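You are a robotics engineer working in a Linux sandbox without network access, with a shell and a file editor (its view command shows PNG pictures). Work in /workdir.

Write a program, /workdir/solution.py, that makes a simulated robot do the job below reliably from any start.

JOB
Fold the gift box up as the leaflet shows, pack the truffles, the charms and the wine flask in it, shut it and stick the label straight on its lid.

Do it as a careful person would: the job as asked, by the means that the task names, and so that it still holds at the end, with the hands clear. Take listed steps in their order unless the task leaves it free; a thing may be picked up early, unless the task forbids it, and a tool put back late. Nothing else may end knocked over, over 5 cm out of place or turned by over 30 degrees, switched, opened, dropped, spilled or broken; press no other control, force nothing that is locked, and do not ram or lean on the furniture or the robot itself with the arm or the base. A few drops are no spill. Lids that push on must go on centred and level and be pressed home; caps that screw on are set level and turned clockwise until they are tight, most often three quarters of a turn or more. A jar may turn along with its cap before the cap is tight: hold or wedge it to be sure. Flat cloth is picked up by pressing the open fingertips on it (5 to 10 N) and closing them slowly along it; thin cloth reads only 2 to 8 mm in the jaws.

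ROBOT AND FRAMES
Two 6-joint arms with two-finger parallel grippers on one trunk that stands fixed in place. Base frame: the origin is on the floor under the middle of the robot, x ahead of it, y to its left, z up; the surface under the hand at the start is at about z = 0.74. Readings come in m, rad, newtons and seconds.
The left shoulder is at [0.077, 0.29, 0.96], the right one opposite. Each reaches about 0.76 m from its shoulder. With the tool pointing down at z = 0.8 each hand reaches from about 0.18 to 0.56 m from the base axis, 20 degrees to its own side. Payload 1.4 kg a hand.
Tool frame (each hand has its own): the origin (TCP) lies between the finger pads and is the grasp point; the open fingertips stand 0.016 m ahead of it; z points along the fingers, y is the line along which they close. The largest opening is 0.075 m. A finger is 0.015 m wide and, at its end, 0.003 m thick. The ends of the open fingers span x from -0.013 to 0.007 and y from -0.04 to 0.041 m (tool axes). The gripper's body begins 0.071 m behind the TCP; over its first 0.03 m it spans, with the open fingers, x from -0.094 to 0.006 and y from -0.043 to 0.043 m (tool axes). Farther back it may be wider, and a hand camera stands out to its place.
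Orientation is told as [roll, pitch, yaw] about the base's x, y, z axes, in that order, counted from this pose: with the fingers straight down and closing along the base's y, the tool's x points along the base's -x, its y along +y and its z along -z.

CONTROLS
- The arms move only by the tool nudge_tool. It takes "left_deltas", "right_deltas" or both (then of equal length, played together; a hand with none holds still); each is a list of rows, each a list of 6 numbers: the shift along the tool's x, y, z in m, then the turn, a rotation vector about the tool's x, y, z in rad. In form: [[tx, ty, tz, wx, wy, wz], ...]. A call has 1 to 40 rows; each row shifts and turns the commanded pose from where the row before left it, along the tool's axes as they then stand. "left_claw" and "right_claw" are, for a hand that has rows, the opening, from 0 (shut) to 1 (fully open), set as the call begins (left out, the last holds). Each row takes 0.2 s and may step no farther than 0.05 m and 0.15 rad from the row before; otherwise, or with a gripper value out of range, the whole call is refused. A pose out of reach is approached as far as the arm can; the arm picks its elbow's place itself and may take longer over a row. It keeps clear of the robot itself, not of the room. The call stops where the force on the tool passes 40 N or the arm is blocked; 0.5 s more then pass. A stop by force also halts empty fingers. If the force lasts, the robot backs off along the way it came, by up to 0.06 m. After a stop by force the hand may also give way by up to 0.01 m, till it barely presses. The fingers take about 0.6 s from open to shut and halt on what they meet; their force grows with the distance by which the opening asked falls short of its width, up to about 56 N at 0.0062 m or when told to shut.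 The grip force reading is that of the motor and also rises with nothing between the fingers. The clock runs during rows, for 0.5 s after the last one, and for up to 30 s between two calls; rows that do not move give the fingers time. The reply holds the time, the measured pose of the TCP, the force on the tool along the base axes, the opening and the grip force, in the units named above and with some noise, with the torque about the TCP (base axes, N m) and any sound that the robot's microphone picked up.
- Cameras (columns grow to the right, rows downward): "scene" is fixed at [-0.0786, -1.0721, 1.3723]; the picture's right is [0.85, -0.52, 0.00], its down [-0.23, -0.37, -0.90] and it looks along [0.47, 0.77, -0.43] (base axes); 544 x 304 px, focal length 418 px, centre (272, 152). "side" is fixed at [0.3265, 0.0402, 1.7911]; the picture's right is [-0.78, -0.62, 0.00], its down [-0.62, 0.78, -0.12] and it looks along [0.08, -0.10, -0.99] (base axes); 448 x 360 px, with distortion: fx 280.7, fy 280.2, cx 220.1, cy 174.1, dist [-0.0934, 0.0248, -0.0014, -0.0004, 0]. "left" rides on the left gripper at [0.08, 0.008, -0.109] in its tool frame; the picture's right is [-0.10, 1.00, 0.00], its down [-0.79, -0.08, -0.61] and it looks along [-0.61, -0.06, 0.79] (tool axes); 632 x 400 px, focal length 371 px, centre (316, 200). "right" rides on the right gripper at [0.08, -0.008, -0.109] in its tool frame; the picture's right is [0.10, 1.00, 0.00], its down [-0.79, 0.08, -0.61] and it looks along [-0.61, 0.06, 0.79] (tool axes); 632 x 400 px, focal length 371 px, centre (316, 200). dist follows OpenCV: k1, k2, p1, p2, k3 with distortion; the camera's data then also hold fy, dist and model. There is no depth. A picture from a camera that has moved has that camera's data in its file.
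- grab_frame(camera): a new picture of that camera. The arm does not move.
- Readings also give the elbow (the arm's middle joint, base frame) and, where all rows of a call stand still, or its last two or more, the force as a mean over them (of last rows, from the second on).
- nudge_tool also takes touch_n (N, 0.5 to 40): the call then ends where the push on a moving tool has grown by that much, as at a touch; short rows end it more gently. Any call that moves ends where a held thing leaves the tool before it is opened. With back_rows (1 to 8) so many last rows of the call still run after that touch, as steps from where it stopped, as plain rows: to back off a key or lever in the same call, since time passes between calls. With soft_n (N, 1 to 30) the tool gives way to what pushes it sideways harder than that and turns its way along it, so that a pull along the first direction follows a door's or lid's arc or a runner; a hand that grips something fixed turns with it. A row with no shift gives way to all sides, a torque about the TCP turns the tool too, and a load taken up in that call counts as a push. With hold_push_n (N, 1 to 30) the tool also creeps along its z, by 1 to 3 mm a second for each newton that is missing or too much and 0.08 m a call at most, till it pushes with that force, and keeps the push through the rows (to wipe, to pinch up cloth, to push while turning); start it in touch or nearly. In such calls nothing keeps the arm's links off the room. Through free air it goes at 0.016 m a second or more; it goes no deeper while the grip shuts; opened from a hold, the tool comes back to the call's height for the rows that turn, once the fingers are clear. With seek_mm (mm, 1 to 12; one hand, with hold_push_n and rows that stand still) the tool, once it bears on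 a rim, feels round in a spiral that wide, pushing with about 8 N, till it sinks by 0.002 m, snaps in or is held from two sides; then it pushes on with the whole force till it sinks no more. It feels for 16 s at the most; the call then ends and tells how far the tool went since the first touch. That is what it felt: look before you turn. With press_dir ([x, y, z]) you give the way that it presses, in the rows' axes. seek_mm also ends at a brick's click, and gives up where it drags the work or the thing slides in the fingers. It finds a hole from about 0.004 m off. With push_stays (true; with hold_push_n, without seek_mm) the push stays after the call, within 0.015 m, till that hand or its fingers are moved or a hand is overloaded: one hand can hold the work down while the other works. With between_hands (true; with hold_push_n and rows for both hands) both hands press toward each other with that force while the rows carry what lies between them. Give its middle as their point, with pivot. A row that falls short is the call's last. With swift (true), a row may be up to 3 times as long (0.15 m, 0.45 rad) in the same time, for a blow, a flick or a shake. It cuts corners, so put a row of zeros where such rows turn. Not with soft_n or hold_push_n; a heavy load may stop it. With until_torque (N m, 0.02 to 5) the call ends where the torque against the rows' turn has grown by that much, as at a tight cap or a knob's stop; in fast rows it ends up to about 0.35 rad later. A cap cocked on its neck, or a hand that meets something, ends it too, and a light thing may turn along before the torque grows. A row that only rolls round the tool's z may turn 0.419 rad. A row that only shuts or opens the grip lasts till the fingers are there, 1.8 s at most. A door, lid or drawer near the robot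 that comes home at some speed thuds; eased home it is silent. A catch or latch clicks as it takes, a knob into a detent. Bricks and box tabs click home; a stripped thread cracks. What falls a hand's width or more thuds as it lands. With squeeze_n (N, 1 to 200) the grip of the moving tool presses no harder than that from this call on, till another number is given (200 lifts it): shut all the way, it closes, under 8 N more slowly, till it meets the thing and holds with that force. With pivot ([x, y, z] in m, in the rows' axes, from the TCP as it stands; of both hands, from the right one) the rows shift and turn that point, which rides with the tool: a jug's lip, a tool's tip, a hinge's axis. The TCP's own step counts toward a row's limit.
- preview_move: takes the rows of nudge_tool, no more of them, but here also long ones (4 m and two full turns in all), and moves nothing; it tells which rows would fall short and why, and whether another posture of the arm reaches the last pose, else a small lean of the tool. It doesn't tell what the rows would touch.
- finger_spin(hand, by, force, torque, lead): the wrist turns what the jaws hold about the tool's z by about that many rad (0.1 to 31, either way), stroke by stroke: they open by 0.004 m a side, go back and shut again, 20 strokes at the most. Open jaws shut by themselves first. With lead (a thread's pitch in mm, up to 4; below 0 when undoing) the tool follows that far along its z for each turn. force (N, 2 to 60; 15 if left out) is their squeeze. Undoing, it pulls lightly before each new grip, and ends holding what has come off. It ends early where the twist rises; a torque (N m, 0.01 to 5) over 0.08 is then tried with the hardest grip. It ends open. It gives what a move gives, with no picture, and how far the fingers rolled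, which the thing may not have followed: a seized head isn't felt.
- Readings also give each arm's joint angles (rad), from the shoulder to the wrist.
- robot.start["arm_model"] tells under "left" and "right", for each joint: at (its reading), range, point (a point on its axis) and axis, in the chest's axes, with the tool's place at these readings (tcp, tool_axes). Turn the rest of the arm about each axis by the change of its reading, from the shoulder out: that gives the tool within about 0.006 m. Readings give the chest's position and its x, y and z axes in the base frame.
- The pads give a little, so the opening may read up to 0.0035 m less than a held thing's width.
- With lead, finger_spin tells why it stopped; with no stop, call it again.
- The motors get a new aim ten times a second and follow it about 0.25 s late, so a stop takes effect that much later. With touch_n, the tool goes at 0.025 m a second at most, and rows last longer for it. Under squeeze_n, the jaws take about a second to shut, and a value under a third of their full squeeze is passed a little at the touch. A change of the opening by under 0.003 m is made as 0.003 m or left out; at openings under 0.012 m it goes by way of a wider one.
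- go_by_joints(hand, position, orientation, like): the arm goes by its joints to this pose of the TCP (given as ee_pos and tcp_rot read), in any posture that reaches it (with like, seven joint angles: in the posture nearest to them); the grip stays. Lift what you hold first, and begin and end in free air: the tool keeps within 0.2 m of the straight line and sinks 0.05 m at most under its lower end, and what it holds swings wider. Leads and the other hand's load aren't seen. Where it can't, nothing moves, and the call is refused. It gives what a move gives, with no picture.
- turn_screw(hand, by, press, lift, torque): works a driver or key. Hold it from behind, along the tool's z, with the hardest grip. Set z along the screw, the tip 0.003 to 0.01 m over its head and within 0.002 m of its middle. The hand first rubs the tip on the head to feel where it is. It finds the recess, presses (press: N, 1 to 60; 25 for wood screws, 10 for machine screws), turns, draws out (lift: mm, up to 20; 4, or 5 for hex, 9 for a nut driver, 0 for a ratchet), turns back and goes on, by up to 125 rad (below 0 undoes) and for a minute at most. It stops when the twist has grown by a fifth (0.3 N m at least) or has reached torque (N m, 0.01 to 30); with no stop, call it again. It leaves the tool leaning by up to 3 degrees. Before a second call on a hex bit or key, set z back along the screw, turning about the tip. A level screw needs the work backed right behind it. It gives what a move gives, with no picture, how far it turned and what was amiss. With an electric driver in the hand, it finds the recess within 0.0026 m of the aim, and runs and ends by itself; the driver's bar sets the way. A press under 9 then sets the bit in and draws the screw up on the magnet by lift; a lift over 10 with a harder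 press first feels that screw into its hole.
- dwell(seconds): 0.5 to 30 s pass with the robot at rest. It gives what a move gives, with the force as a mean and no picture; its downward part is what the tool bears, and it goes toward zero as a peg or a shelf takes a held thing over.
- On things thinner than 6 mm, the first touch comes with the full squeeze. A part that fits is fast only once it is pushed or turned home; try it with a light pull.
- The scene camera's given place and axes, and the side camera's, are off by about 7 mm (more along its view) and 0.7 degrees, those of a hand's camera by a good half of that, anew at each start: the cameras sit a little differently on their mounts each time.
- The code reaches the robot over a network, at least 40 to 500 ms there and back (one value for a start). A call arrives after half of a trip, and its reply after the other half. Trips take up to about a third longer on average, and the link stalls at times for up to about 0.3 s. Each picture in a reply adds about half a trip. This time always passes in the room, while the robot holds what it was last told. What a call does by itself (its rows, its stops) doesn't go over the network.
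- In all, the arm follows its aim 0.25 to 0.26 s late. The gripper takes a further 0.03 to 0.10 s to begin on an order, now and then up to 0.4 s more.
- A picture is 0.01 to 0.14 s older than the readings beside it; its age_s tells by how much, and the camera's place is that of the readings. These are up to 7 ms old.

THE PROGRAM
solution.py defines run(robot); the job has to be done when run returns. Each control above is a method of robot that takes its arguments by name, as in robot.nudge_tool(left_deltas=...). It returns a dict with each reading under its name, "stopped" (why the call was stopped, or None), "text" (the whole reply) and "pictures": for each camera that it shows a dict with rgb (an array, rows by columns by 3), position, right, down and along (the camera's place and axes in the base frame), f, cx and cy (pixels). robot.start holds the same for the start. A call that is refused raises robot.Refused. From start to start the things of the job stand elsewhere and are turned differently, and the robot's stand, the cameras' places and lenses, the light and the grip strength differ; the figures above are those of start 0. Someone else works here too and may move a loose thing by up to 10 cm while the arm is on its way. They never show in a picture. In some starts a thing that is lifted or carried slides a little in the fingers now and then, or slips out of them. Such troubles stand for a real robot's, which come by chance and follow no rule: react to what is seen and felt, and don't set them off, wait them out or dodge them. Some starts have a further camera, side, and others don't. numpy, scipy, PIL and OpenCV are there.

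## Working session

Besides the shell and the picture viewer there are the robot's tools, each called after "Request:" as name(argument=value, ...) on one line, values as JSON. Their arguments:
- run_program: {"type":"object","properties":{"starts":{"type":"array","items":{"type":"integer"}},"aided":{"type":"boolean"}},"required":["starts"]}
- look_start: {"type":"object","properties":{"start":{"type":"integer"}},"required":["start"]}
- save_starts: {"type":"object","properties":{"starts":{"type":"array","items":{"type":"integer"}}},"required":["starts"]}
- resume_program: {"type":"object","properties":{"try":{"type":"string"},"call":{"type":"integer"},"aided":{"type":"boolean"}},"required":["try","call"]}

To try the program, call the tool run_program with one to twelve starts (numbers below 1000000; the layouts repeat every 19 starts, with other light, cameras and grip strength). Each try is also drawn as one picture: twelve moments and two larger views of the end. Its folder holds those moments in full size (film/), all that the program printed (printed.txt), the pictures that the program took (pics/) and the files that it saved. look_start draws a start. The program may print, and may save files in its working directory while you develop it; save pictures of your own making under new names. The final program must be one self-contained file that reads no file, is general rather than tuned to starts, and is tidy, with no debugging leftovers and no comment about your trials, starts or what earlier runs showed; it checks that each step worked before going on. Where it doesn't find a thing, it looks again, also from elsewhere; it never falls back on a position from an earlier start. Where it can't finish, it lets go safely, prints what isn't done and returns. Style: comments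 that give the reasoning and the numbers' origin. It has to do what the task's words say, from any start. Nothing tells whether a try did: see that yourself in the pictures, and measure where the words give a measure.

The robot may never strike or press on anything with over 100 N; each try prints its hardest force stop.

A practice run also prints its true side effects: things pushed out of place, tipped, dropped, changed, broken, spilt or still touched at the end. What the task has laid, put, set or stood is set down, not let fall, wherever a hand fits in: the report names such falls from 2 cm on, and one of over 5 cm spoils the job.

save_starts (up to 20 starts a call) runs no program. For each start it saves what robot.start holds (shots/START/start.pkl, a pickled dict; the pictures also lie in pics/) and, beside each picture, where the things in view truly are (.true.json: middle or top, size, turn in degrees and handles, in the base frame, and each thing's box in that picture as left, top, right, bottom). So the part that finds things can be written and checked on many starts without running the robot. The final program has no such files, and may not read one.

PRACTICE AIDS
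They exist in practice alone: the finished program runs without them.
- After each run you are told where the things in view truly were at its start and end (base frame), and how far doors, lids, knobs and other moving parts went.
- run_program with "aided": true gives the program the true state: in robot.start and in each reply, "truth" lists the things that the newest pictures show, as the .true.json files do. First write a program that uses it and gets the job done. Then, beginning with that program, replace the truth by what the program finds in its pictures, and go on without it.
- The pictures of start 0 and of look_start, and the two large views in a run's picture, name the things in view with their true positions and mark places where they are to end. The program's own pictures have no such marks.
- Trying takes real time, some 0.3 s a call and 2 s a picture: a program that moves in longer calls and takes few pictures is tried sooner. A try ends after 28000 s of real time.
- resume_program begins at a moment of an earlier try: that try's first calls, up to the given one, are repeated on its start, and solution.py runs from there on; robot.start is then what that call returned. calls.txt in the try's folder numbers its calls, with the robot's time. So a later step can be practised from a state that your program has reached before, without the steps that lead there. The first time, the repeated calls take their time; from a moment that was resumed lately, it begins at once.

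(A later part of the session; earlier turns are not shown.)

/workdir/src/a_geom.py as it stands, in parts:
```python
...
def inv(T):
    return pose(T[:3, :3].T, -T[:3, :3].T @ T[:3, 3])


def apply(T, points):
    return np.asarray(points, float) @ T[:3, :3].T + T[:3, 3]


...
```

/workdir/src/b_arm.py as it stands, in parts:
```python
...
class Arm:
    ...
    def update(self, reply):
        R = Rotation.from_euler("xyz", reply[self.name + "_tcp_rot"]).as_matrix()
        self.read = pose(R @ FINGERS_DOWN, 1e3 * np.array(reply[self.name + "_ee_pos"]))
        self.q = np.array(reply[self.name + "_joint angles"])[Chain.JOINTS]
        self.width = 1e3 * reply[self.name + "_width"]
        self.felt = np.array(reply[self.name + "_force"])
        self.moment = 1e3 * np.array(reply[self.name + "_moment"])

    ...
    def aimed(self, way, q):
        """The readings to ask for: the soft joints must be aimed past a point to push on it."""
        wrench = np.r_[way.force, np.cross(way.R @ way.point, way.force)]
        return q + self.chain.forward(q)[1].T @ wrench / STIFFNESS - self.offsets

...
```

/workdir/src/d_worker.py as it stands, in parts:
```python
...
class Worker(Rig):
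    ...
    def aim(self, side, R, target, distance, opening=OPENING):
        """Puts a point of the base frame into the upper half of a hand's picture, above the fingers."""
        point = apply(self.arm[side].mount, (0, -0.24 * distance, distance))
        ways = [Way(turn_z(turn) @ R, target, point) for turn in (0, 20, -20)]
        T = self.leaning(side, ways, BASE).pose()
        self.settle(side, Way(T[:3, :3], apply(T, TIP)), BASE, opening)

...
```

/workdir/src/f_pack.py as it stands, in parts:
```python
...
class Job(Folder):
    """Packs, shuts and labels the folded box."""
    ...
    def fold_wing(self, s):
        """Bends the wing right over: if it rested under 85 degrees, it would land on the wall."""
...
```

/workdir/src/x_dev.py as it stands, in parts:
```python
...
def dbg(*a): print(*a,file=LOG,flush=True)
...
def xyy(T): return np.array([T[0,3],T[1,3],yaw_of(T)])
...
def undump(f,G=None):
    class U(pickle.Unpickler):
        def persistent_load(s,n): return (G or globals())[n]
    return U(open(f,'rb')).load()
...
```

Request:
run_program(starts=[115,124,125,127,128,129,130,132], aided=true)

```text
start 115: the program ran to its end; ended at 979 s after 406 calls; force stops 2, the hardest at 42 N; side effects: none; picture: runs/116_start115/film.png
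truly, at the start (base frame, m): gift box middle [0.324, -0.036, 0.741], turned -121.0 degrees; truffles middle [0.369, 0.286, 0.753], turned -81.0 degrees; gift box inside top [0.328, -0.038, 0.743], turned -121.0 degrees; charms middle [0.285, 0.274, 0.753], turned -81.0 degrees; wine flask middle [0.453, 0.299, 0.755], turned 9.0 degrees; label middle [0.338, -0.446, 0.815], turned -64.0 degrees; gift box left front ear middle [0.306, 0.11, 0.741], turned to -0.0 degrees (shut 90.0, open 0.0); gift box left inner wall middle [0.431, 0.141, 0.741], turned to 0.0 degrees (shut 90.0, open 0.0); gift box left wall top middle [0.411, 0.108, 0.741], turned to 0.0 degrees (shut 90.0, open 0.0); gift box left outer wall middle [0.391, 0.075, 0.741], turned to -0.0 degrees (shut 90.0, open 0.0); gift tray middle [0.369, 0.286, 0.746], turned -81.0 degrees; gift box right outer wall middle [0.258, -0.146, 0.741], turned to -0.0 degrees (shut 90.0, open 0.0); gift box right back ear middle [0.343, -0.181, 0.741], turned to 0.0 degrees (shut 90.0, open 0.0); gift box back wall middle [0.403, -0.083, 0.741], turned to -0.0 degrees (shut 90.0, open 0.0); gift box right wall top middle [0.238, -0.179, 0.741], turned to 0.0 degrees (shut 90.0, open 0.0); gift box right front ear middle [0.187, -0.087, 0.741], turned to -0.0 degrees (shut 90.0, open 0.0)
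truly, at the end (base frame, m): gift box middle [0.351, -0.012, 0.741], turned -74.0 degrees; truffles middle [0.348, 0.0, 0.751], turned -74.0 degrees; gift box inside top [0.355, -0.011, 0.743], turned -74.0 degrees; charms middle [0.351, -0.01, 0.768], turned -74.0 degrees; label middle [0.358, -0.031, 0.812], turned -75.0 degrees; label feeder middle [0.377, -0.427, 0.777], turned -64.0 degrees; gift tray middle [0.369, 0.286, 0.746], turned -81.0 degrees; gift box right wall top middle [0.376, -0.098, 0.812], turned to 92.8 degrees (shut 90.0, open 0.0); gift box right front ear middle [0.345, -0.107, 0.776], turned to 89.5 degrees (shut 90.0, open 0.0); gift box right outer wall middle [0.377, -0.102, 0.777], turned to 89.6 degrees (shut 90.0, open 0.0); gift box left wall top middle [0.325, 0.075, 0.812], turned to 91.1 degrees (shut 90.0, open 0.0); gift box right inner wall middle [0.375, -0.095, 0.777], turned to 86.6 degrees (shut 90.0, open 0.0); gift box right lid wing middle [0.375, -0.089, 0.784], turned to 92.9 degrees (shut 90.0, open 0.0); gift box left back ear middle [0.355, 0.083, 0.775], turned to 89.5 degrees (shut 90.0, open 0.0); gift box left outer wall middle [0.325, 0.078, 0.777], turned to 89.6 degrees (shut 90.0, open 0.0); gift box right back ear middle [0.405, -0.09, 0.775], turned to 89.5 degrees (shut 90.0, open 0.0)
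truly, parts that move: gift box left front ear turns from 90 (shut) to 0 (open) degrees: -0 at the start, -22.9 to 140 on the way, 89.5 at the end; gift box left inner wall turns from 90 (shut) to 0 (open) degrees: 0 at the start, 0 to 112.6 on the way, 88.3 at the end; gift box left wall top turns from 90 (shut) to 0 (open) degrees: 0 at the start, 0 to 94.3 on the way, 91.1 at the end; gift box left outer wall turns from 90 (shut) to 0 (open) degrees: -0 at the start, -0.3 to 90.4 on the way, 89.6 at the end; gift box right outer wall turns from 90 (shut) to 0 (open) degrees: -0 at the start, -4 to 90.4 on the way, 89.6 at the end; gift box right back ear turns from 90 (shut) to 0 (open) degrees: 0 at the start, -2 to 146.2 on the way, 89.5 at the end; gift box back wall turns from 90 (shut) to 0 (open) degrees: -0 at the start, -0.1 to 139.8 on the way, 91 at the end; gift box right wall top turns from 90 (shut) to 0 (open) degrees: 0 at the start, 0 to 99.5 on the way, 92.8 at the end

start 124: the program ran to its end; ended at 1038 s after 424 calls; force stops 0; side effects: none; picture: runs/116_start124/film.png
truly, at the start (base frame, m): gift box middle [0.268, -0.057, 0.741], turned -101.0 degrees; truffles middle [0.369, 0.296, 0.753], turned -98.0 degrees; gift box inside top [0.272, -0.057, 0.743], turned -101.0 degrees; charms middle [0.285, 0.308, 0.753], turned -98.0 degrees; wine flask middle [0.453, 0.283, 0.755], turned -8.0 degrees; label middle [0.305, -0.456, 0.815], turned -85.0 degrees; gift box back wall middle [0.359, -0.075, 0.741], turned to -0.0 degrees (shut 90.0, open 0.0); gift box left inner wall middle [0.309, 0.146, 0.741], turned to 0.0 degrees (shut 90.0, open 0.0); gift box right back ear middle [0.335, -0.187, 0.741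], turned to 0.0 degrees (shut 90.0, open 0.0); gift tray middle [0.369, 0.296, 0.746], turned -98.0 degrees; gift box right outer wall middle [0.243, -0.183, 0.741], turned to -0.0 degrees (shut 90.0, open 0.0); gift box left wall top middle [0.301, 0.108, 0.741], turned to 0.0 degrees (shut 90.0, open 0.0); gift box lid middle [0.447, -0.092, 0.741], turned to -0.0 degrees (shut 90.0, open 0.0); gift box right lid wing middle [0.426, -0.198, 0.741], turned to 0.0 degrees (shut 90.0, open 0.0); gift box right wall top middle [0.236, -0.221, 0.741], turned to 0.0 degrees (shut 90.0, open 0.0); gift box left outer wall middle [0.294, 0.07, 0.741], turned to -0.0 degrees (shut 90.0, open 0.0)
truly, at the end (base frame, m): gift box middle [0.348, -0.005, 0.741], turned -72.0 degrees; truffles middle [0.344, 0.003, 0.751], turned -73.0 degrees; gift box inside top [0.352, -0.004, 0.743], turned -72.0 degrees; charms middle [0.346, -0.003, 0.768], turned -73.0 degrees; label middle [0.358, -0.023, 0.812], turned -74.0 degrees; gift tray middle [0.369, 0.299, 0.746], turned -99.0 degrees; label feeder middle [0.348, -0.453, 0.777], turned -85.0 degrees; gift box right wall top middle [0.375, -0.091, 0.812], turned to 93.2 degrees (shut 90.0, open 0.0); gift box right front ear middle [0.345, -0.101, 0.776], turned to 89.5 degrees (shut 90.0, open 0.0); gift box right outer wall middle [0.376, -0.095, 0.777], turned to 89.6 degrees (shut 90.0, open 0.0); gift box left wall top middle [0.321, 0.081, 0.812], turned to 91.4 degrees (shut 90.0, open 0.0); gift box right inner wall middle [0.374, -0.088, 0.777], turned to 86.2 degrees (shut 90.0, open 0.0); gift box left back ear middle [0.35, 0.09, 0.775], turned to 89.5 degrees (shut 90.0, open 0.0); gift box left outer wall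 middle [0.32, 0.084, 0.777], turned to 89.6 degrees (shut 90.0, open 0.0); gift box right back ear middle [0.404, -0.082, 0.775], turned to 89.5 degrees (shut 90.0, open 0.0); gift box left inner wall middle [0.322, 0.077, 0.777], turned to 88.0 degrees (shut 90.0, open 0.0)
truly, parts that move: gift box back wall turns from 90 (shut) to 0 (open) degrees: -0 at the start, -0.1 to 138.5 on the way, 90.9 at the end; gift box left inner wall turns from 90 (shut) to 0 (open) degrees: 0 at the start, 0 to 111.5 on the way, 88 at the end; gift box right back ear turns from 90 (shut) to 0 (open) degrees: 0 at the start, -0.4 to 144.7 on the way, 89.5 at the end; gift box right outer wall turns from 90 (shut) to 0 (open) degrees: -0 at the start, -3.6 to 90.3 on the way, 89.6 at the end; gift box left wall top turns from 90 (shut) to 0 (open) degrees: 0 at the start, 0 to 94.3 on the way, 91.4 at the end; gift box lid turns from 90 (shut) to 0 (open) degrees: -0 at the start, -30.9 to 91.5 on the way, 91.5 at the end; gift box right lid wing turns from 90 (shut) to 0 (open) degrees: 0 at the start, -1.4 to 166.2 on the way, 91.5 at the end; gift box right wall top turns from 90 (shut) to 0 (open) degrees: 0 at the start, 0 to 99.4 on the way, 93.2 at the end

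start 125: the program ran to its end; ended at 851 s after 388 calls; force stops 0; side effects: none; picture: runs/116_start125/film.png
truly, at the start (base frame, m): gift box middle [0.414, -0.035, 0.741], turned -122.0 degrees; truffles middle [0.423, 0.36, 0.753], turned -98.0 degrees; gift box inside top [0.418, -0.037, 0.743], turned -122.0 degrees; charms middle [0.339, 0.372, 0.753], turned -98.0 degrees; wine flask middle [0.507, 0.347, 0.755], turned -8.0 degrees; label middle [0.447, -0.317, 0.815], turned -121.0 degrees; label feeder middle [0.484, -0.339, 0.777], turned -121.0 degrees; gift box left front ear middle [0.397, 0.111, 0.741], turned to -0.0 degrees (shut 90.0, open 0.0); gift box right inner wall middle [0.307, -0.21, 0.741], turned to 0.0 degrees (shut 90.0, open 0.0); gift tray middle [0.423, 0.36, 0.746], turned -98.0 degrees; gift box right wall top middle [0.327, -0.178, 0.741], turned to 0.0 degrees (shut 90.0, open 0.0); gift box front wall middle [0.336, 0.013, 0.741], turned to 0.0 degrees (shut 90.0, open 0.0); gift box left wall top middle [0.502, 0.109, 0.741], turned to 0.0 degrees (shut 90.0, open 0.0); gift box left inner wall middle [0.522, 0.141, 0.741], turned to 0.0 degrees (shut 90.0, open 0.0); gift box left outer wall middle [0.482, 0.075, 0.741], turned to -0.0 degrees (shut 90.0, open 0.0); gift box right back ear middle [0.431, -0.18, 0.741], turned to 0.0 degrees (shut 90.0, open 0.0)
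truly, at the end (base frame, m): gift box middle [0.34, 0.003, 0.741], turned -81.0 degrees; truffles middle [0.339, 0.015, 0.751], turned -81.0 degrees; gift box inside top [0.344, 0.004, 0.743], turned -81.0 degrees; charms middle [0.339, 0.003, 0.768], turned -81.0 degrees; wine flask middle [0.337, 0.012, 0.786], turned 8.0 degrees; label middle [0.345, -0.014, 0.812], turned -82.0 degrees; gift tray middle [0.423, 0.36, 0.746], turned -98.0 degrees; label feeder middle [0.484, -0.339, 0.777], turned -121.0 degrees; gift box left wall top middle [0.325, 0.092, 0.812], turned to 91.6 degrees (shut 90.0, open 0.0); gift box left outer wall middle [0.325, 0.096, 0.777], turned to 89.6 degrees (shut 90.0, open 0.0); gift box left back ear middle [0.356, 0.097, 0.775], turned to 89.5 degrees (shut 90.0, open 0.0); gift box left inner wall middle [0.326, 0.088, 0.777], turned to 87.9 degrees (shut 90.0, open 0.0); gift box left lid wing middle [0.329, 0.084, 0.784], turned to 90.8 degrees (shut 90.0, open 0.0); gift box right wall top middle [0.354, -0.086, 0.812], turned to 92.8 degrees (shut 90.0, open 0.0); gift box left front ear middle [0.294, 0.087, 0.776], turned to 89.5 degrees (shut 90.0, open 0.0); gift box right front ear middle [0.323, -0.091, 0.776], turned to 89.5 degrees (shut 90.0, open 0.0)
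truly, parts that move: gift box left front ear turns from 90 (shut) to 0 (open) degrees: -0 at the start, -28.5 to 147.6 on the way, 89.5 at the end; gift box right inner wall turns from 90 (shut) to 0 (open) degrees: 0 at the start, -1.2 to 107.6 on the way, 86.6 at the end; gift box right wall top turns from 90 (shut) to 0 (open) degrees: 0 at the start, -1.5 to 99.5 on the way, 92.8 at the end; gift box front wall turns from 90 (shut) to 0 (open) degrees: 0 at the start, -52.6 to 147.5 on the way, 89.4 at the end; gift box left wall top turns from 90 (shut) to 0 (open) degrees: 0 at the start, 0 to 94.3 on the way, 91.6 at the end; gift box left inner wall turns from 90 (shut) to 0 (open) degrees: 0 at the start, 0 to 110.9 on the way, 87.9 at the end; gift box left outer wall turns from 90 (shut) to 0 (open) degrees: -0 at the start, -0.5 to 90.4 on the way, 89.6 at the end; gift box right back ear turns from 90 (shut) to 0 (open) degrees: 0 at the start, -3.1 to 144.1 on the way, 89.5 at the end

start 127: the program ran to its end; ended at 538 s after 208 calls; force stops 1, the hardest at 40 N; side effects: gift box right side is still touched; gift box right inner is still touched; gift box left side is still touched; gift box left inner is still touched; picture: runs/116_start127/film.png
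truly, at the start (base frame, m): gift box middle [0.362, -0.05, 0.741], turned -108.0 degrees; truffles middle [0.423, 0.322, 0.753], turned -73.0 degrees; gift box inside top [0.366, -0.051, 0.743], turned -108.0 degrees; charms middle [0.342, 0.297, 0.753], turned -73.0 degrees; wine flask middle [0.505, 0.347, 0.755], turned 17.0 degrees; label middle [0.386, -0.453, 0.815], turned -71.0 degrees; gift box left inner wall middle [0.425, 0.146, 0.741], turned to 0.0 degrees (shut 90.0, open 0.0); gift tray middle [0.423, 0.322, 0.746], turned -73.0 degrees; gift box left wall top middle [0.413, 0.11, 0.741], turned to 0.0 degrees (shut 90.0, open 0.0); gift box left front ear middle [0.311, 0.087, 0.741], turned to -0.0 degrees (shut 90.0, open 0.0); label feeder middle [0.427, -0.439, 0.777], turned -71.0 degrees; gift box left outer wall middle [0.401, 0.073, 0.741], turned to -0.0 degrees (shut 90.0, open 0.0); gift box right inner wall middle [0.299, -0.246, 0.741], turned to 0.0 degrees (shut 90.0, open 0.0); gift box left back ear middle [0.483, 0.032, 0.741], turned to 0.0 degrees (shut 90.0, open 0.0); gift box right wall top middle [0.311, -0.21, 0.741], turned to 0.0 degrees (shut 90.0, open 0.0); gift box front wall middle [0.275, -0.022, 0.741], turned to 0.0 degrees (shut 90.0, open 0.0)
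truly, at the end (base frame, m): gift box middle [0.349, 0.052, 0.742], turned -90.0 degrees; truffles middle [0.424, 0.323, 0.753], turned -73.0 degrees; gift box inside top [0.353, 0.051, 0.743], turned -90.0 degrees; charms middle [0.342, 0.299, 0.753], turned -73.0 degrees; wine flask middle [0.505, 0.347, 0.755], turned 17.0 degrees; label middle [0.386, -0.453, 0.815], turned -71.0 degrees; gift box left front ear middle [0.316, 0.142, 0.777], turned to 89.6 degrees (shut 90.0, open 0.0); gift box right front ear middle [0.315, -0.038, 0.777], turned to 89.7 degrees (shut 90.0, open 0.0); gift box right inner wall middle [0.348, -0.035, 0.78], turned to 108.6 degrees (shut 90.0, open 0.0); gift box left outer wall middle [0.349, 0.145, 0.777], turned to 90.0 degrees (shut 90.0, open 0.0); gift box right outer wall middle [0.348, -0.042, 0.777], turned to 90.1 degrees (shut 90.0, open 0.0); gift box left inner wall middle [0.349, 0.138, 0.778], turned to 97.3 degrees (shut 90.0, open 0.0); gift box right wall top middle [0.348, -0.038, 0.814], turned to 71.5 degrees (shut 90.0, open 0.0); gift box left wall top middle [0.349, 0.141, 0.813], turned to 83.1 degrees (shut 90.0, open 0.0); gift box right back ear middle [0.381, -0.039, 0.777], turned to 89.7 degrees (shut 90.0, open 0.0); gift box left back ear middle [0.382, 0.141, 0.777], turned to 89.6 degrees (shut 90.0, open 0.0)
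truly, parts that move: gift box left inner wall turns from 90 (shut) to 0 (open) degrees: 0 at the start, 0 to 111.4 on the way, 97.3 at the end; gift box left wall top turns from 90 (shut) to 0 (open) degrees: 0 at the start, -0.1 to 97.1 on the way, 83.1 at the end; gift box left front ear turns from 90 (shut) to 0 (open) degrees: -0 at the start, -27.9 to 146.1 on the way, 89.6 at the end; gift box left outer wall turns from 90 (shut) to 0 (open) degrees: -0 at the start, -0.6 to 90.3 on the way, 90 at the end; gift box right inner wall turns from 90 (shut) to 0 (open) degrees: 0 at the start, -0.1 to 109.8 on the way, 108.6 at the end; gift box left back ear turns from 90 (shut) to 0 (open) degrees: 0 at the start, -0.1 to 131.4 on the way, 89.6 at the end; gift box right wall top turns from 90 (shut) to 0 (open) degrees: 0 at the start, 0 to 99.2 on the way, 71.5 at the end; gift box front wall turns from 90 (shut) to 0 (open) degrees: 0 at the start, -51.7 to 147.3 on the way, 90 at the end
STOP folding the right side wall stopped in row 1 (left hand): the force on the tool passed its limit at 40 N (the readings are from after the stop); the commanded pose is now the measured one

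start 128: the program ran to its end; ended at 746 s after 355 calls; force stops 0; side effects: gift box left side is still touched; gift box left inner is still touched; gift box flap is still touched; picture: runs/116_start128/film.png
truly, at the start (base frame, m): gift box middle [0.362, 0.0, 0.741], turned -74.0 degrees; truffles middle [0.394, 0.405, 0.753], turned -72.0 degrees; gift box inside top [0.366, 0.001, 0.743], turned -74.0 degrees; charms middle [0.313, 0.379, 0.753], turned -72.0 degrees; wine flask middle [0.475, 0.43, 0.755], turned 18.0 degrees; label middle [0.341, -0.348, 0.815], turned -60.0 degrees; label feeder middle [0.378, -0.327, 0.777], turned -60.0 degrees; gift box left inner wall middle [0.307, 0.199, 0.741], turned to 0.0 degrees (shut 90.0, open 0.0); gift box left wall top middle [0.317, 0.162, 0.741], turned to 0.0 degrees (shut 90.0, open 0.0); gift box left outer wall middle [0.327, 0.125, 0.741], turned to -0.0 degrees (shut 90.0, open 0.0); gift tray middle [0.394, 0.405, 0.746], turned -72.0 degrees; gift box left back ear middle [0.418, 0.135, 0.741], turned to 0.0 degrees (shut 90.0, open 0.0); gift box left front ear middle [0.244, 0.087, 0.741], turned to -0.0 degrees (shut 90.0, open 0.0); gift box right inner wall middle [0.417, -0.198, 0.741], turned to 0.0 degrees (shut 90.0, open 0.0); gift box left lid wing middle [0.508, 0.153, 0.741], turned to 0.0 degrees (shut 90.0, open 0.0); gift box right wall top middle [0.407, -0.161, 0.741], turned to 0.0 degrees (shut 90.0, open 0.0)
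truly, at the end (base frame, m): gift box middle [0.35, -0.007, 0.741], turned -76.0 degrees; truffles middle [0.349, 0.001, 0.751], turned -77.0 degrees; gift box inside top [0.354, -0.006, 0.743], turned -76.0 degrees; charms middle [0.351, -0.009, 0.768], turned -77.0 degrees; wine flask middle [0.351, -0.005, 0.786], turned 13.0 degrees; label middle [0.341, -0.348, 0.815], turned -60.0 degrees; gift box left front ear middle [0.298, 0.073, 0.776], turned to 89.6 degrees (shut 90.0, open 0.0); gift box left inner wall middle [0.33, 0.077, 0.777], turned to 87.1 degrees (shut 90.0, open 0.0); gift box left outer wall middle [0.328, 0.083, 0.777], turned to 90.0 degrees (shut 90.0, open 0.0); gift box left wall top middle [0.329, 0.08, 0.812], turned to 93.4 degrees (shut 90.0, open 0.0); gift box left back ear middle [0.36, 0.088, 0.776], turned to 89.6 degrees (shut 90.0, open 0.0); gift box front wall middle [0.295, -0.021, 0.777], turned to 89.6 degrees (shut 90.0, open 0.0); gift box right lid wing middle [0.431, -0.099, 0.867], turned to 0.0 degrees (shut 90.0, open 0.0); gift box right wall top middle [0.372, -0.095, 0.812], turned to 93.1 degrees (shut 90.0, open 0.0); gift box back wall middle [0.406, 0.006, 0.777], turned to 89.2 degrees (shut 90.0, open 0.0); gift box left lid wing middle [0.38, 0.112, 0.867], turned to -1.1 degrees (shut 90.0, open 0.0)
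truly, parts that move: gift box left inner wall turns from 90 (shut) to 0 (open) degrees: 0 at the start, 0 to 111.9 on the way, 87.1 at the end; gift box left wall top turns from 90 (shut) to 0 (open) degrees: 0 at the start, 0 to 94.3 on the way, 93.4 at the end; gift box left outer wall turns from 90 (shut) to 0 (open) degrees: -0 at the start, -0.6 to 90.4 on the way, 90 at the end; gift box left back ear turns from 90 (shut) to 0 (open) degrees: 0 at the start, 0 to 129.1 on the way, 89.6 at the end; gift box left front ear turns from 90 (shut) to 0 (open) degrees: -0 at the start, -18.9 to 146.3 on the way, 89.6 at the end; gift box right inner wall turns from 90 (shut) to 0 (open) degrees: 0 at the start, -4.8 to 110.7 on the way, 86.1 at the end; gift box left lid wing turns from 90 (shut) to 0 (open) degrees: 0 at the start, -1.3 to 1.2 on the way, -1.1 at the end; gift box right wall top turns from 90 (shut) to 0 (open) degrees: 0 at the start, -5.4 to 99.4 on the way, 93.1 at the end
STOP shutting the box folding a wing: the crease has not stayed bent

start 129: the program ran to its end; ended at 895 s after 403 calls; force stops 0; side effects: none; picture: runs/116_start129/film.png
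truly, at the start (base frame, m): gift box middle [0.344, -0.159, 0.741], turned -119.0 degrees; truffles middle [0.374, 0.256, 0.753], turned -101.0 degrees; gift box inside top [0.348, -0.161, 0.743], turned -119.0 degrees; charms middle [0.291, 0.273, 0.753], turned -101.0 degrees; wine flask middle [0.458, 0.239, 0.755], turned -11.0 degrees; label middle [0.351, -0.45, 0.815], turned -103.0 degrees; gift box front wall middle [0.264, -0.114, 0.741], turned to 0.0 degrees (shut 90.0, open 0.0); gift box left front ear middle [0.321, -0.014, 0.741], turned to -0.0 degrees (shut 90.0, open 0.0); gift box left outer wall middle [0.407, -0.046, 0.741], turned to -0.0 degrees (shut 90.0, open 0.0); gift box right front ear middle [0.209, -0.216, 0.741], turned to -0.0 degrees (shut 90.0, open 0.0); gift box back wall middle [0.425, -0.204, 0.741], turned to -0.0 degrees (shut 90.0, open 0.0); gift box left inner wall middle [0.444, 0.021, 0.741], turned to 0.0 degrees (shut 90.0, open 0.0); gift box left wall top middle [0.426, -0.012, 0.741], turned to 0.0 degrees (shut 90.0, open 0.0); gift box right outer wall middle [0.282, -0.272, 0.741], turned to -0.0 degrees (shut 90.0, open 0.0); gift tray middle [0.374, 0.256, 0.746], turned -101.0 degrees; gift box left back ear middle [0.48, -0.102, 0.741], turned to 0.0 degrees (shut 90.0, open 0.0)
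truly, at the end (base frame, m): gift box middle [0.319, 0.001, 0.741], turned -86.0 degrees; truffles middle [0.319, 0.012, 0.751], turned -86.0 degrees; gift box inside top [0.323, 0.001, 0.743], turned -86.0 degrees; charms middle [0.321, 0.0, 0.768], turned -86.0 degrees; wine flask middle [0.32, 0.006, 0.786], turned 4.0 degrees; label middle [0.326, -0.018, 0.812], turned -87.0 degrees; gift tray middle [0.375, 0.257, 0.746], turned -101.0 degrees; label feeder middle [0.392, -0.459, 0.777], turned -103.0 degrees; gift box left wall top middle [0.313, 0.091, 0.812], turned to 91.9 degrees (shut 90.0, open 0.0); gift box right wall top middle [0.326, -0.089, 0.812], turned to 92.9 degrees (shut 90.0, open 0.0); gift box left outer wall middle [0.313, 0.094, 0.777], turned to 89.6 degrees (shut 90.0, open 0.0); gift box left back ear middle [0.343, 0.093, 0.775], turned to 89.5 degrees (shut 90.0, open 0.0); gift box right outer wall middle [0.326, -0.092, 0.777], turned to 89.6 degrees (shut 90.0, open 0.0); gift box left lid wing middle [0.315, 0.083, 0.784], turned to 89.2 degrees (shut 90.0, open 0.0); gift box left inner wall middle [0.313, 0.087, 0.777], turned to 87.5 degrees (shut 90.0, open 0.0); gift box left front ear middle [0.281, 0.089, 0.776], turned to 89.5 degrees (shut 90.0, open 0.0)
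truly, parts that move: gift box front wall turns from 90 (shut) to 0 (open) degrees: 0 at the start, -51.8 to 147.6 on the way, 89.4 at the end; gift box left front ear turns from 90 (shut) to 0 (open) degrees: -0 at the start, -28.9 to 144 on the way, 89.5 at the end; gift box left outer wall turns from 90 (shut) to 0 (open) degrees: -0 at the start, -0.6 to 90.4 on the way, 89.6 at the end; gift box right front ear turns from 90 (shut) to 0 (open) degrees: -0 at the start, -28.9 to 141.9 on the way, 89.5 at the end; gift box back wall turns from 90 (shut) to 0 (open) degrees: -0 at the start, -0.1 to 140.7 on the way, 91 at the end; gift box left inner wall turns from 90 (shut) to 0 (open) degrees: 0 at the start, 0 to 110.6 on the way, 87.5 at the end; gift box left wall top turns from 90 (shut) to 0 (open) degrees: 0 at the start, 0 to 94.4 on the way, 91.9 at the end; gift box right outer wall turns from 90 (shut) to 0 (open) degrees: -0 at the start, -4.2 to 90.4 on the way, 89.6 at the end

start 130: the program ran to its end; ended at 1034 s after 392 calls; force stops 0; side effects: none; picture: runs/116_start130/film.png
truly, at the start (base frame, m): gift box middle [0.325, 0.032, 0.741], turned -86.0 degrees; truffles middle [0.368, 0.409, 0.753], turned -76.0 degrees; gift box inside top [0.329, 0.032, 0.743], turned -86.0 degrees; charms middle [0.285, 0.388, 0.753], turned -76.0 degrees; wine flask middle [0.45, 0.429, 0.755], turned 14.0 degrees; label middle [0.327, -0.348, 0.815], turned -75.0 degrees; gift box front wall middle [0.233, 0.026, 0.741], turned to 0.0 degrees (shut 90.0, open 0.0); gift box right front ear middle [0.242, -0.089, 0.741], turned to -0.0 degrees (shut 90.0, open 0.0); gift box right outer wall middle [0.333, -0.097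, 0.741], turned to -0.0 degrees (shut 90.0, open 0.0); gift box right wall top middle [0.336, -0.136, 0.741], turned to 0.0 degrees (shut 90.0, open 0.0); gift box back wall middle [0.417, 0.038, 0.741], turned to -0.0 degrees (shut 90.0, open 0.0); gift box right back ear middle [0.423, -0.077, 0.741], turned to 0.0 degrees (shut 90.0, open 0.0); gift box right inner wall middle [0.338, -0.174, 0.741], turned to 0.0 degrees (shut 90.0, open 0.0); gift box left front ear middle [0.227, 0.141, 0.741], turned to -0.0 degrees (shut 90.0, open 0.0); gift box left outer wall middle [0.316, 0.161, 0.741], turned to -0.0 degrees (shut 90.0, open 0.0); gift tray middle [0.368, 0.409, 0.746], turned -76.0 degrees
truly, at the end (base frame, m): gift box middle [0.367, 0.0, 0.741], turned -74.0 degrees; truffles middle [0.368, 0.013, 0.751], turned -74.0 degrees; gift box inside top [0.371, 0.001, 0.743], turned -74.0 degrees; charms middle [0.364, 0.0, 0.768], turned -74.0 degrees; wine flask middle [0.367, 0.007, 0.786], turned 16.0 degrees; label middle [0.375, -0.016, 0.812], turned -75.0 degrees; label feeder middle [0.368, -0.337, 0.777], turned -75.0 degrees; gift tray middle [0.368, 0.409, 0.746], turned -76.0 degrees; gift box left wall top middle [0.343, 0.087, 0.812], turned to 90.8 degrees (shut 90.0, open 0.0); gift box right wall top middle [0.391, -0.087, 0.812], turned to 92.7 degrees (shut 90.0, open 0.0); gift box left outer wall middle [0.342, 0.09, 0.777], turned to 89.6 degrees (shut 90.0, open 0.0); gift box left back ear middle [0.372, 0.095, 0.775], turned to 89.5 degrees (shut 90.0, open 0.0); gift box right front ear middle [0.361, -0.095, 0.776], turned to 89.5 degrees (shut 90.0, open 0.0); gift box left inner wall middle [0.344, 0.083, 0.777], turned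 to 88.6 degrees (shut 90.0, open 0.0); gift box left lid wing middle [0.347, 0.078, 0.784], turned to 93.3 degrees (shut 90.0, open 0.0); gift box left front ear middle [0.312, 0.078, 0.776], turned to 89.5 degrees (shut 90.0, open 0.0)
truly, parts that move: gift box front wall turns from 90 (shut) to 0 (open) degrees: 0 at the start, -44.3 to 145.7 on the way, 89.4 at the end; gift box right front ear turns from 90 (shut) to 0 (open) degrees: -0 at the start, -20.5 to 146.2 on the way, 89.5 at the end; gift box right outer wall turns from 90 (shut) to 0 (open) degrees: -0 at the start, -4 to 90.3 on the way, 89.6 at the end; gift box right wall top turns from 90 (shut) to 0 (open) degrees: 0 at the start, -1.3 to 99.4 on the way, 92.7 at the end; gift box back wall turns from 90 (shut) to 0 (open) degrees: -0 at the start, -0.1 to 139.4 on the way, 91 at the end; gift box right back ear turns from 90 (shut) to 0 (open) degrees: 0 at the start, -1.5 to 143.7 on the way, 89.5 at the end; gift box right inner wall turns from 90 (shut) to 0 (open) degrees: 0 at the start, -1.3 to 108.9 on the way, 86.7 at the end; gift box left front ear turns from 90 (shut) to 0 (open) degrees: -0 at the start, -20.5 to 143 on the way, 89.5 at the end

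start 132: the program ran to its end; ended at 881 s after 401 calls; force stops 0; side effects: none; picture: runs/116_start132/film.png
truly, at the start (base frame, m): gift box middle [0.342, -0.058, 0.741], turned -115.0 degrees; truffles middle [0.371, 0.358, 0.753], turned -83.0 degrees; gift box inside top [0.346, -0.06, 0.743], turned -115.0 degrees; charms middle [0.287, 0.347, 0.753], turned -83.0 degrees; wine flask middle [0.455, 0.369, 0.755], turned 7.0 degrees; label middle [0.316, -0.41, 0.815], turned -82.0 degrees; gift box front wall middle [0.259, -0.019, 0.741], turned to 0.0 degrees (shut 90.0, open 0.0); gift box right front ear middle [0.211, -0.123, 0.741], turned to -0.0 degrees (shut 90.0, open 0.0); gift box left inner wall middle [0.43, 0.128, 0.741], turned to 0.0 degrees (shut 90.0, open 0.0); gift box left front ear middle [0.31, 0.085, 0.741], turned to -0.0 degrees (shut 90.0, open 0.0); gift tray middle [0.371, 0.358, 0.746], turned -83.0 degrees; gift box right outer wall middle [0.287, -0.175, 0.741], turned to -0.0 degrees (shut 90.0, open 0.0); gift box left wall top middle [0.414, 0.093, 0.741], turned to 0.0 degrees (shut 90.0, open 0.0); gift box left outer wall middle [0.397, 0.058, 0.741], turned to -0.0 degrees (shut 90.0, open 0.0); gift box back wall middle [0.425, -0.098, 0.741], turned to -0.0 degrees (shut 90.0, open 0.0); gift box right wall top middle [0.27, -0.21, 0.741], turned to 0.0 degrees (shut 90.0, open 0.0)
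truly, at the end (base frame, m): gift box middle [0.357, -0.013, 0.741], turned -74.0 degrees; truffles middle [0.356, -0.002, 0.751], turned -75.0 degrees; charms middle [0.36, -0.012, 0.768], turned -75.0 degrees; label middle [0.366, -0.031, 0.812], turned -75.0 degrees; label feeder middle [0.359, -0.404, 0.777], turned -82.0 degrees; gift tray middle [0.371, 0.358, 0.746], turned -83.0 degrees; gift box right wall top middle [0.382, -0.1, 0.812], turned to 92.9 degrees (shut 90.0, open 0.0); gift box right front ear middle [0.351, -0.108, 0.776], turned to 89.5 degrees (shut 90.0, open 0.0); gift box left wall top middle [0.333, 0.074, 0.812], turned to 92.2 degrees (shut 90.0, open 0.0); gift box right outer wall middle [0.382, -0.103, 0.777], turned to 89.6 degrees (shut 90.0, open 0.0); gift box left back ear middle [0.362, 0.082, 0.775], turned to 89.5 degrees (shut 90.0, open 0.0); gift box right inner wall middle [0.38, -0.096, 0.777], turned to 86.5 degrees (shut 90.0, open 0.0); gift box left outer wall middle [0.332, 0.077, 0.777], turned to 89.6 degrees (shut 90.0, open 0.0); gift box right lid wing middle [0.381, -0.09, 0.784], turned to 91.8 degrees (shut 90.0, open 0.0); gift box left inner wall middle [0.334, 0.07, 0.777], turned to 87.2 degrees (shut 90.0, open 0.0); gift box left lid wing middle [0.337, 0.066, 0.784], turned to 92.2 degrees (shut 90.0, open 0.0)
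truly, parts that move: gift box front wall turns from 90 (shut) to 0 (open) degrees: 0 at the start, -51 to 145.2 on the way, 89.4 at the end; gift box right front ear turns from 90 (shut) to 0 (open) degrees: -0 at the start, -19.2 to 142.5 on the way, 89.5 at the end; gift box left inner wall turns from 90 (shut) to 0 (open) degrees: 0 at the start, 0 to 110.9 on the way, 87.2 at the end; gift box left front ear turns from 90 (shut) to 0 (open) degrees: -0 at the start, -19.2 to 145.9 on the way, 89.5 at the end; gift box right outer wall turns from 90 (shut) to 0 (open) degrees: -0 at the start, -4.3 to 90.4 on the way, 89.6 at the end; gift box left wall top turns from 90 (shut) to 0 (open) degrees: 0 at the start, 0 to 94.8 on the way, 92.2 at the end; gift box left outer wall turns from 90 (shut) to 0 (open) degrees: -0 at the start, -0.2 to 90.4 on the way, 89.6 at the end; gift box back wall turns from 90 (shut) to 0 (open) degrees: -0 at the start, -0.1 to 140.3 on the way, 91 at the end
```

```bash
cd /workdir; cat > tools/t.sh <<'E'
#!/bin/sh
# troubles of a batch: tools/t.sh 116
for d in /workdir/runs/$1_*; do echo "== $(basename $d)"; grep -a "TROUBLE\|!!\|STOP\|nomatch\|moved\|inbox False\|onlid\|make_room" $d/dbg.txt | grep -av "!! heard: click, click$\|!! heard: click$" | sed 's/(the readings are.*//; s/the force on the tool passed its limit at//; s/|.*box(/| box(/' | cut -c1-${2:-150}; done
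E
chmod +x tools/t.sh; tools/t.sh 116; python3 - <<'E'
import re,numpy as np,glob
R=[]
for f in glob.glob('/workdir/runs/116_*/aim.txt'):
    for l in open(f):
        v=[float(x) for x in re.findall(r'-?\d+\.?\d*',l)]
        if len(v)==10: R.append(v)
R=np.array(R);a=np.linalg.norm(R[:,1:4],axis=1);b=np.linalg.norm(R[:,4:7],axis=1);F=np.linalg.norm(R[:,7:],axis=1)
for lo,hi in((0,3),(3,10),(10,50)): m=(F>=lo)&(F<hi);print(lo,m.sum(),np.percentile(a[m],[50,90]),np.percentile(b[m],[50,90]))
E
```

```text
== 116_start115
100 c37 make_room L | box(361 -32 y-35 t0)
106 c46 make_room L | box(361 -32 y-35 t0)
   !! stopped in row 3 (left hand):  40 N 
   !! heard: click, click stopped in row 5 (left hand):  42 N 
    onlid v101 [ 3.0 -1.5  0.4] true [  1.5 -20.2  -1.0]
    onlid v103 [ 3.0 -1.7  0.5] true [  1.5 -20.2  -1.0]
== 116_start124
104 c37 make_room L | box(355 -47 y-14 t0)
124 c46 make_room L | box(360 -41 y-24 t0)
130 c55 make_room L | box(360 -41 y-24 t0)
   !! stopped in row 11 (left hand): the held thing left the tool; the commanded pose is now the measured one
    onlid v103 [ 6.5 -0.3 -0.6] true [  3.9 -20.2  -2.0]
    onlid v105 [ 6.1 -1.8  0.4] true [  3.9 -20.2  -2.0]
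== 116_start125
77 c37 make_room L | box(414 -35 y-32 t0)
    onlid v99 [3.8 0.7 0.6] true [  2.3 -17.6  -1.0]
    onlid v101 [3.7 0.7 0.7] true [  2.3 -17.6  -1.0]
== 116_start127
90 c37 make_room L | box(362 -50 y-18 t0)
   !! stopped in row 1 (left hand):  40 N 
538 c204 lock_wall R TROUBLE stopped in row 1 (left hand):  40 N 
STOP folding the right side wall stopped in row 1 (left hand):  40 N 
== 116_start128
78 c37 make_room R | box(362 0 y16 t0)
   !! right hand : row 9 (row 9: joint 4 at its end (1 is at the shoulder); short by 0.005 m and 0.052 rad)
   !! right hand : row 1 (row 1: joint 4 at its end (1 is at the shoulder); short by 0.004 m and 0.052 rad)
   !! right hand : row 1 (row 1: joint 4 at its end (1 is at the shoulder); short by 0.006 m and 0.07 rad)
   !! right hand : row 1 (row 1: joint 4 at its end (1 is at the shoulder); short by 0.006 m and 0.105 rad)
   !! right hand : row 1 (row 1: joint 4 at its end (1 is at the shoulder); short by 0.005 m and 0.07 rad)
   !! right hand : row 1 (row 1: joint 4 at its end (1 is at the shoulder); short by 0.005 m and 0.052 rad)
674 c300 fold_wing R TROUBLE the crease has not stayed bent | box(349 -9 y13 t0)
   !! right hand : row 9 (row 9: joint 4 at its end (1 is at the shoulder); short by 0.006 m and 0.052 rad)
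   !! right hand : row 1 (row 1: joint 4 at its end (1 is at the shoulder); short by 0.009 m and 0.105 rad)
   !! right hand : row 1 (row 1: joint 4 at its end (1 is at the shoulder); short by 0.005 m and 0.07 rad)
   !! right hand : row 1 (row 1: joint 4 at its end (1 is at the shoulder); short by 0.006 m and 0.105 rad)
   !! right hand : row 1 (row 1: joint 4 at its end (1 is at the shoulder); short by 0.005 m and 0.07 rad)
   !! right hand : row 1 (row 1: joint 4 at its end (1 is at the shoulder); short by 0.005 m and 0.052 rad)
707 c318 fold_wing R TROUBLE the crease has not stayed bent | box(350 -8 y14 t0)
   !! right hand : row 9 (row 9: joint 4 at its end (1 is at the shoulder); short by 0.009 m and 0.122 rad)
   !! right hand : row 1 (row 1: joint 4 at its end (1 is at the shoulder); short by 0.005 m and 0.07 rad)
   !! right hand : row 1 (row 1: joint 4 at its end (1 is at the shoulder); short by 0.006 m and 0.105 rad)
   !! right hand : row 1 (row 1: joint 4 at its end (1 is at the shoulder); short by 0.006 m and 0.07 rad)
   !! right hand : row 1 (row 1: joint 4 at its end (1 is at the shoulder); short by 0.006 m and 0.07 rad)
   !! right hand : row 1 (row 1: joint 4 at its end (1 is at the shoulder); short by 0.005 m and 0.07 rad)
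   !! right hand : row 2 (row 2: joint 4 at its end (1 is at the shoulder); short by 0.014 m and 0.14 rad)
740 c336 fold_wing R TROUBLE the crease has not stayed bent | box(350 -7 y14 t0)
STOP shutting the box folding a wing: the crease has not stayed bent
== 116_start129
92 c37 make_room L | box(367 -152 y-32 t0)
96 c46 make_room L | box(367 -152 y-32 t0)
    onlid v101 [ 6.5 -0.6  0.4] true [  5.7 -19.4  -1.0]
    onlid v103 [ 6.8 -1.2  0.9] true [  5.7 -19.4  -1.0]
== 116_start130
111 c37 make_room R | box(360 19 y19 t0)
116 c46 make_room R | box(360 19 y19 t0)
   !! stopped in row 8 (left hand): the held thing left the tool; the commanded pose is now the measured one
    onlid v99 [5.5 2.1 0.2] true [  3.3 -17.6  -1.0]
    onlid v101 [4.7 0.7 1.4] true [  3.3 -17.6  -1.0]
== 116_start132
93 c37 make_room L | box(372 -60 y-28 t0)
98 c46 make_room L | box(372 -60 y-28 t0)
    onlid v101 [ 5.3 -1.5  1.0] true [  3.7 -19.8  -1.0]
    onlid v103 [ 5.2 -1.6  1.1] true [  3.7 -19.8  -1.0]
0 437 [4.56508488 8.60779065] [1.56843871 3.55553743]
3 217 [ 6.86731389 13.52204569] [11.13687568 22.86457296]
10 147 [4.50998891 7.97615322] [24.01582811 42.03896595]
```

```bash
cd /workdir; cat >> tools/off.py <<'E'
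def st(f):
    g=Job.__new__(Job);g.__dict__.update(undump(glob.glob('/workdir/runs/'+f+'.pkl')[0],globals()));g.truth=getattr(g,'truth',{});return g
E
grep -a "cal \|carry\|fold_wing" runs/116_start128/dbg.txt | cut -c1-200 | sed 's/|.*box(/| box(/'; grep -a -A3 "c29[0-9] carry" runs/116_start128/dbg.txt | tail -3 | cut -c1-120; cat > /tmp/t1.py <<'E'
import sys;sys.path.insert(0,'/workdir/tools')
from off import *
g=st('116_start128/c300');A=g.arm[-1];print(np.degrees(A.chain.range.T),xyy(g.box.frame),A.shift)
cm=A.command
def c(way):
    r=cm(way);print(apply(inv(g.box.frame),way.p).round(),np.degrees(A.q_told).round(),np.degrees(A.aimed(way,A.q_told)).round());return r
A.command=c;g._send=lambda *a:None;g.wait=lambda *a:0;g.check=lambda *a:0
g.fold_wing(-1)
E
python3 /tmp/t1.py | awk 'NR<3||NR%3==0' | head -30
```

```text
58 cal t box e(8.3 16.7 y2.3) [-2.1  0.9 -0.7  2.1  2.9 -0.6] [ 3.2 -1.3  0.9 -6.5  0.3  1.0]
120 c56 carry R   | box(318 -18 y-3 t1)
193 c90 carry R   | box(318 -14 y-3 t0)
266 c117 carry R   | box(319 -10 y-3 t0)
344 c154 carry L   | box(329 109 y-1 t3)
485 c215 carry L   | box(355 -8 y23 t0)
643 c295 carry L   | box(349 -10 y13 t0)
674 c300 fold_wing R TROUBLE the crease has not stayed bent | box(349 -9 y13 t0)
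707 c318 fold_wing R TROUBLE the crease has not stayed bent | box(350 -8 y14 t0)
740 c336 fold_wing R TROUBLE the crease has not stayed bent | box(350 -7 y14 t0)
    look R v79 q0.96  e(8.2 17.9 y1.7) lt-3 ri+4 rt-3 L-3 sh [-2.0 -1.1 -0.1]
   !! right hand : row 9 (row 9: joint 4 at its end (1 is at the shoulder); short by 0.005 m and 0.052 rad)
   !! right hand : row 1 (row 1: joint 4 at its end (1 is at the shoulder); short by 0.004 m and 0.052 rad)
[[-148.0  -88.0    2.0  -88.0    2.0 -118.0]
 [ 173.0  118.0  175.0   88.0  178.0  118.0]] [357.2   7.9  14.7] [-2.0 -1.1 -0.1]
[ -26.0 -160.0  148.0] [ 24.0  20.0  97.0  62.0  74.0 -75.0] [ 21.0  21.0  96.0  69.0  74.0 -76.0]
[  -9.0 -170.0  149.0] [ 18.0  31.0  83.0  71.0  68.0 -62.0] [ 15.0  32.0  82.0  78.0  68.0 -63.0]
[   9.0 -179.0  150.0] [ 13.0  41.0  69.0  79.0  62.0 -49.0] [ 10.0  42.0  68.0  86.0  62.0 -50.0]
[  27.0 -189.0  151.0] [  8.0  50.0  57.0  86.0  56.0 -36.0] [  5.0  51.0  56.0  92.0  56.0 -37.0]
[  44.0 -199.0  152.0] [  3.0  56.0  49.0  88.0  50.0 -20.0] [  0.0  57.0  48.0  94.0  50.0 -21.0]
[  66.0 -190.0  148.0] [ 3.0 61.0 44.0 87.0 46.0 -7.0] [-1.0 62.0 43.0 94.0 46.0 -8.0]
[  76.0 -160.0  140.0] [ 6.0 61.0 45.0 82.0 46.0 -2.0] [ 3.0 62.0 44.0 89.0 45.0 -3.0]
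[  76.0 -137.0  134.0] [ 9.0 59.0 51.0 76.0 45.0  2.0] [ 6.0 60.0 50.0 83.0 45.0  1.0]
[  61.0 -130.0  133.0] [10.0 54.0 61.0 71.0 45.0  3.0] [ 6.0 55.0 60.0 78.0 45.0  2.0]
[  39.0 -127.0  131.0] [ 9.0 42.0 82.0 55.0 46.0 16.0] [ 6.0 43.0 81.0 63.0 45.0 15.0]
[  21.0 -116.0  130.0] [ 10.0  31.0 101.0  37.0  48.0  35.0] [  7.0  32.0 101.0  45.0  46.0  34.0]
[ 12.0 -95.0 132.0] [ 13.0  21.0 118.0  18.0  53.0  57.0] [ 10.0  22.0 117.0  25.0  50.0  56.0]
[ 16.0 -71.0 135.0] [ 18.0  15.0 128.0   2.0  59.0  72.0] [ 15.0  17.0 127.0   7.0  57.0  71.0]
[ 31.0 -50.0 136.0] [ 22.0  16.0 132.0 -11.0  63.0  78.0] [ 19.0  17.0 131.0  -6.0  63.0  78.0]
[ 36.0 -47.0 136.0] [ 23.0  17.0 131.0 -12.0  64.0  79.0] [ 19.0  18.0 130.0  -7.0  64.0  78.0]
[ 15.0 -62.0 133.0] [ 20.0  14.0 132.0  -4.0  61.0  75.0] [ 17.0  15.0 131.0   2.0  61.0  74.0]
[ 13.0 -86.0 133.0] [ 15.0  16.0 126.0   6.0  56.0  67.0] [ 12.0  18.0 125.0  13.0  56.0  66.0]
[   7.0 -116.0  138.0] [ 10.0  17.0 122.0  17.0  53.0  58.0] [  6.0  18.0 121.0  24.0  53.0  57.0]
[  -8.0 -161.0  153.0] [  2.0  15.0 120.0  27.0  50.0  48.0] [ -2.0  16.0 119.0  34.0  50.0  47.0]
```

```bash
cd /workdir; grep -a -B4 -A1 "lock_wall R TROUBLE" runs/116_start127/dbg.txt | cut -c1-230; sed -n '204,210p' runs/116_start127/calls.txt; grep -a -B3 -A3 "stopped in row 3" runs/116_start115/dbg.txt | cut -c1-200
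```

```text
506 c186 raise_flap R | B~88 F~90 lbe~90 lfe~90 li~97 lo~90 lt~83 rbe~82 rfe~89 ro~77 box(348 53 y0 t0)
523 c195 roll_wall R | B~88 F~90 b=87 lbe=90 lfe=90 li=97 lo=90 lt=83 rbe=90 rfe=90 ri=32 ro=90 rt=99 box(348 53 y0 t0)
530 c199 pinch_wall R | B~88 F~90 b=87 lbe=90 lfe=90 li=97 lo=90 lt=83 rbe=90 rfe=90 ri=82 ro=90 rt=84 box(348 52 y0 t0)
   !! stopped in row 1 (left hand): the force on the tool passed its limit at 40 N (the readings are from after the stop); the commanded pose is now the measured one
538 c204 lock_wall R TROUBLE stopped in row 1 (left hand): the force on the tool passed its limit at 40 N (the readings are from after the stop); the commanded pose is now the measured one | B~88 F~90 b=87 lbe=90 lfe=90 li=97 lo=9
STOP folding the right side wall stopped in row 1 (left hand): the force on the tool passed its limit at 40 N (the readings are from after the stop); the commanded pose is now the measured one
204 529.7 s nudge_tool
205 532.0 s nudge_tool
206 534.1 s nudge_tool
207 536.2 s nudge_tool
208 538.0 s nudge_tool
372 c141 take_lid  | B~86 F~86 L=3 b=86 lbe=77 lfe=80 lo=30 lt=8 rfe~-8 box(337 1 y1 t0)
387 c158 roll_wall L | B~86 F=82 L=4 b=84 lbe=89 lfe=89 li=49 lo=88 lt=82 rfe~-8 box(337 1 y1 t0)
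394 c162 pinch_wall L | B~85 F=83 L=4 b=84 lbe=90 lfe=90 li=112 lo=90 lt=67 rfe~-8 box(337 1 y1 t0)
   !! stopped in row 3 (left hand): the force on the tool passed its limit at 40 N (the readings are from after the stop); the commanded pose is now the measured one
   !! heard: click, click stopped in row 5 (left hand): the force on the tool passed its limit at 42 N (the readings are from after the stop); the commanded pose is now the measured one
407 c167 lock_wall L | B=87 F=88 lbe=90 lfe=90 li=101 lo=90 lt=79 rfe~-8 box(339 2 y1 t0)
SAVED s4 call 177 t=411
```

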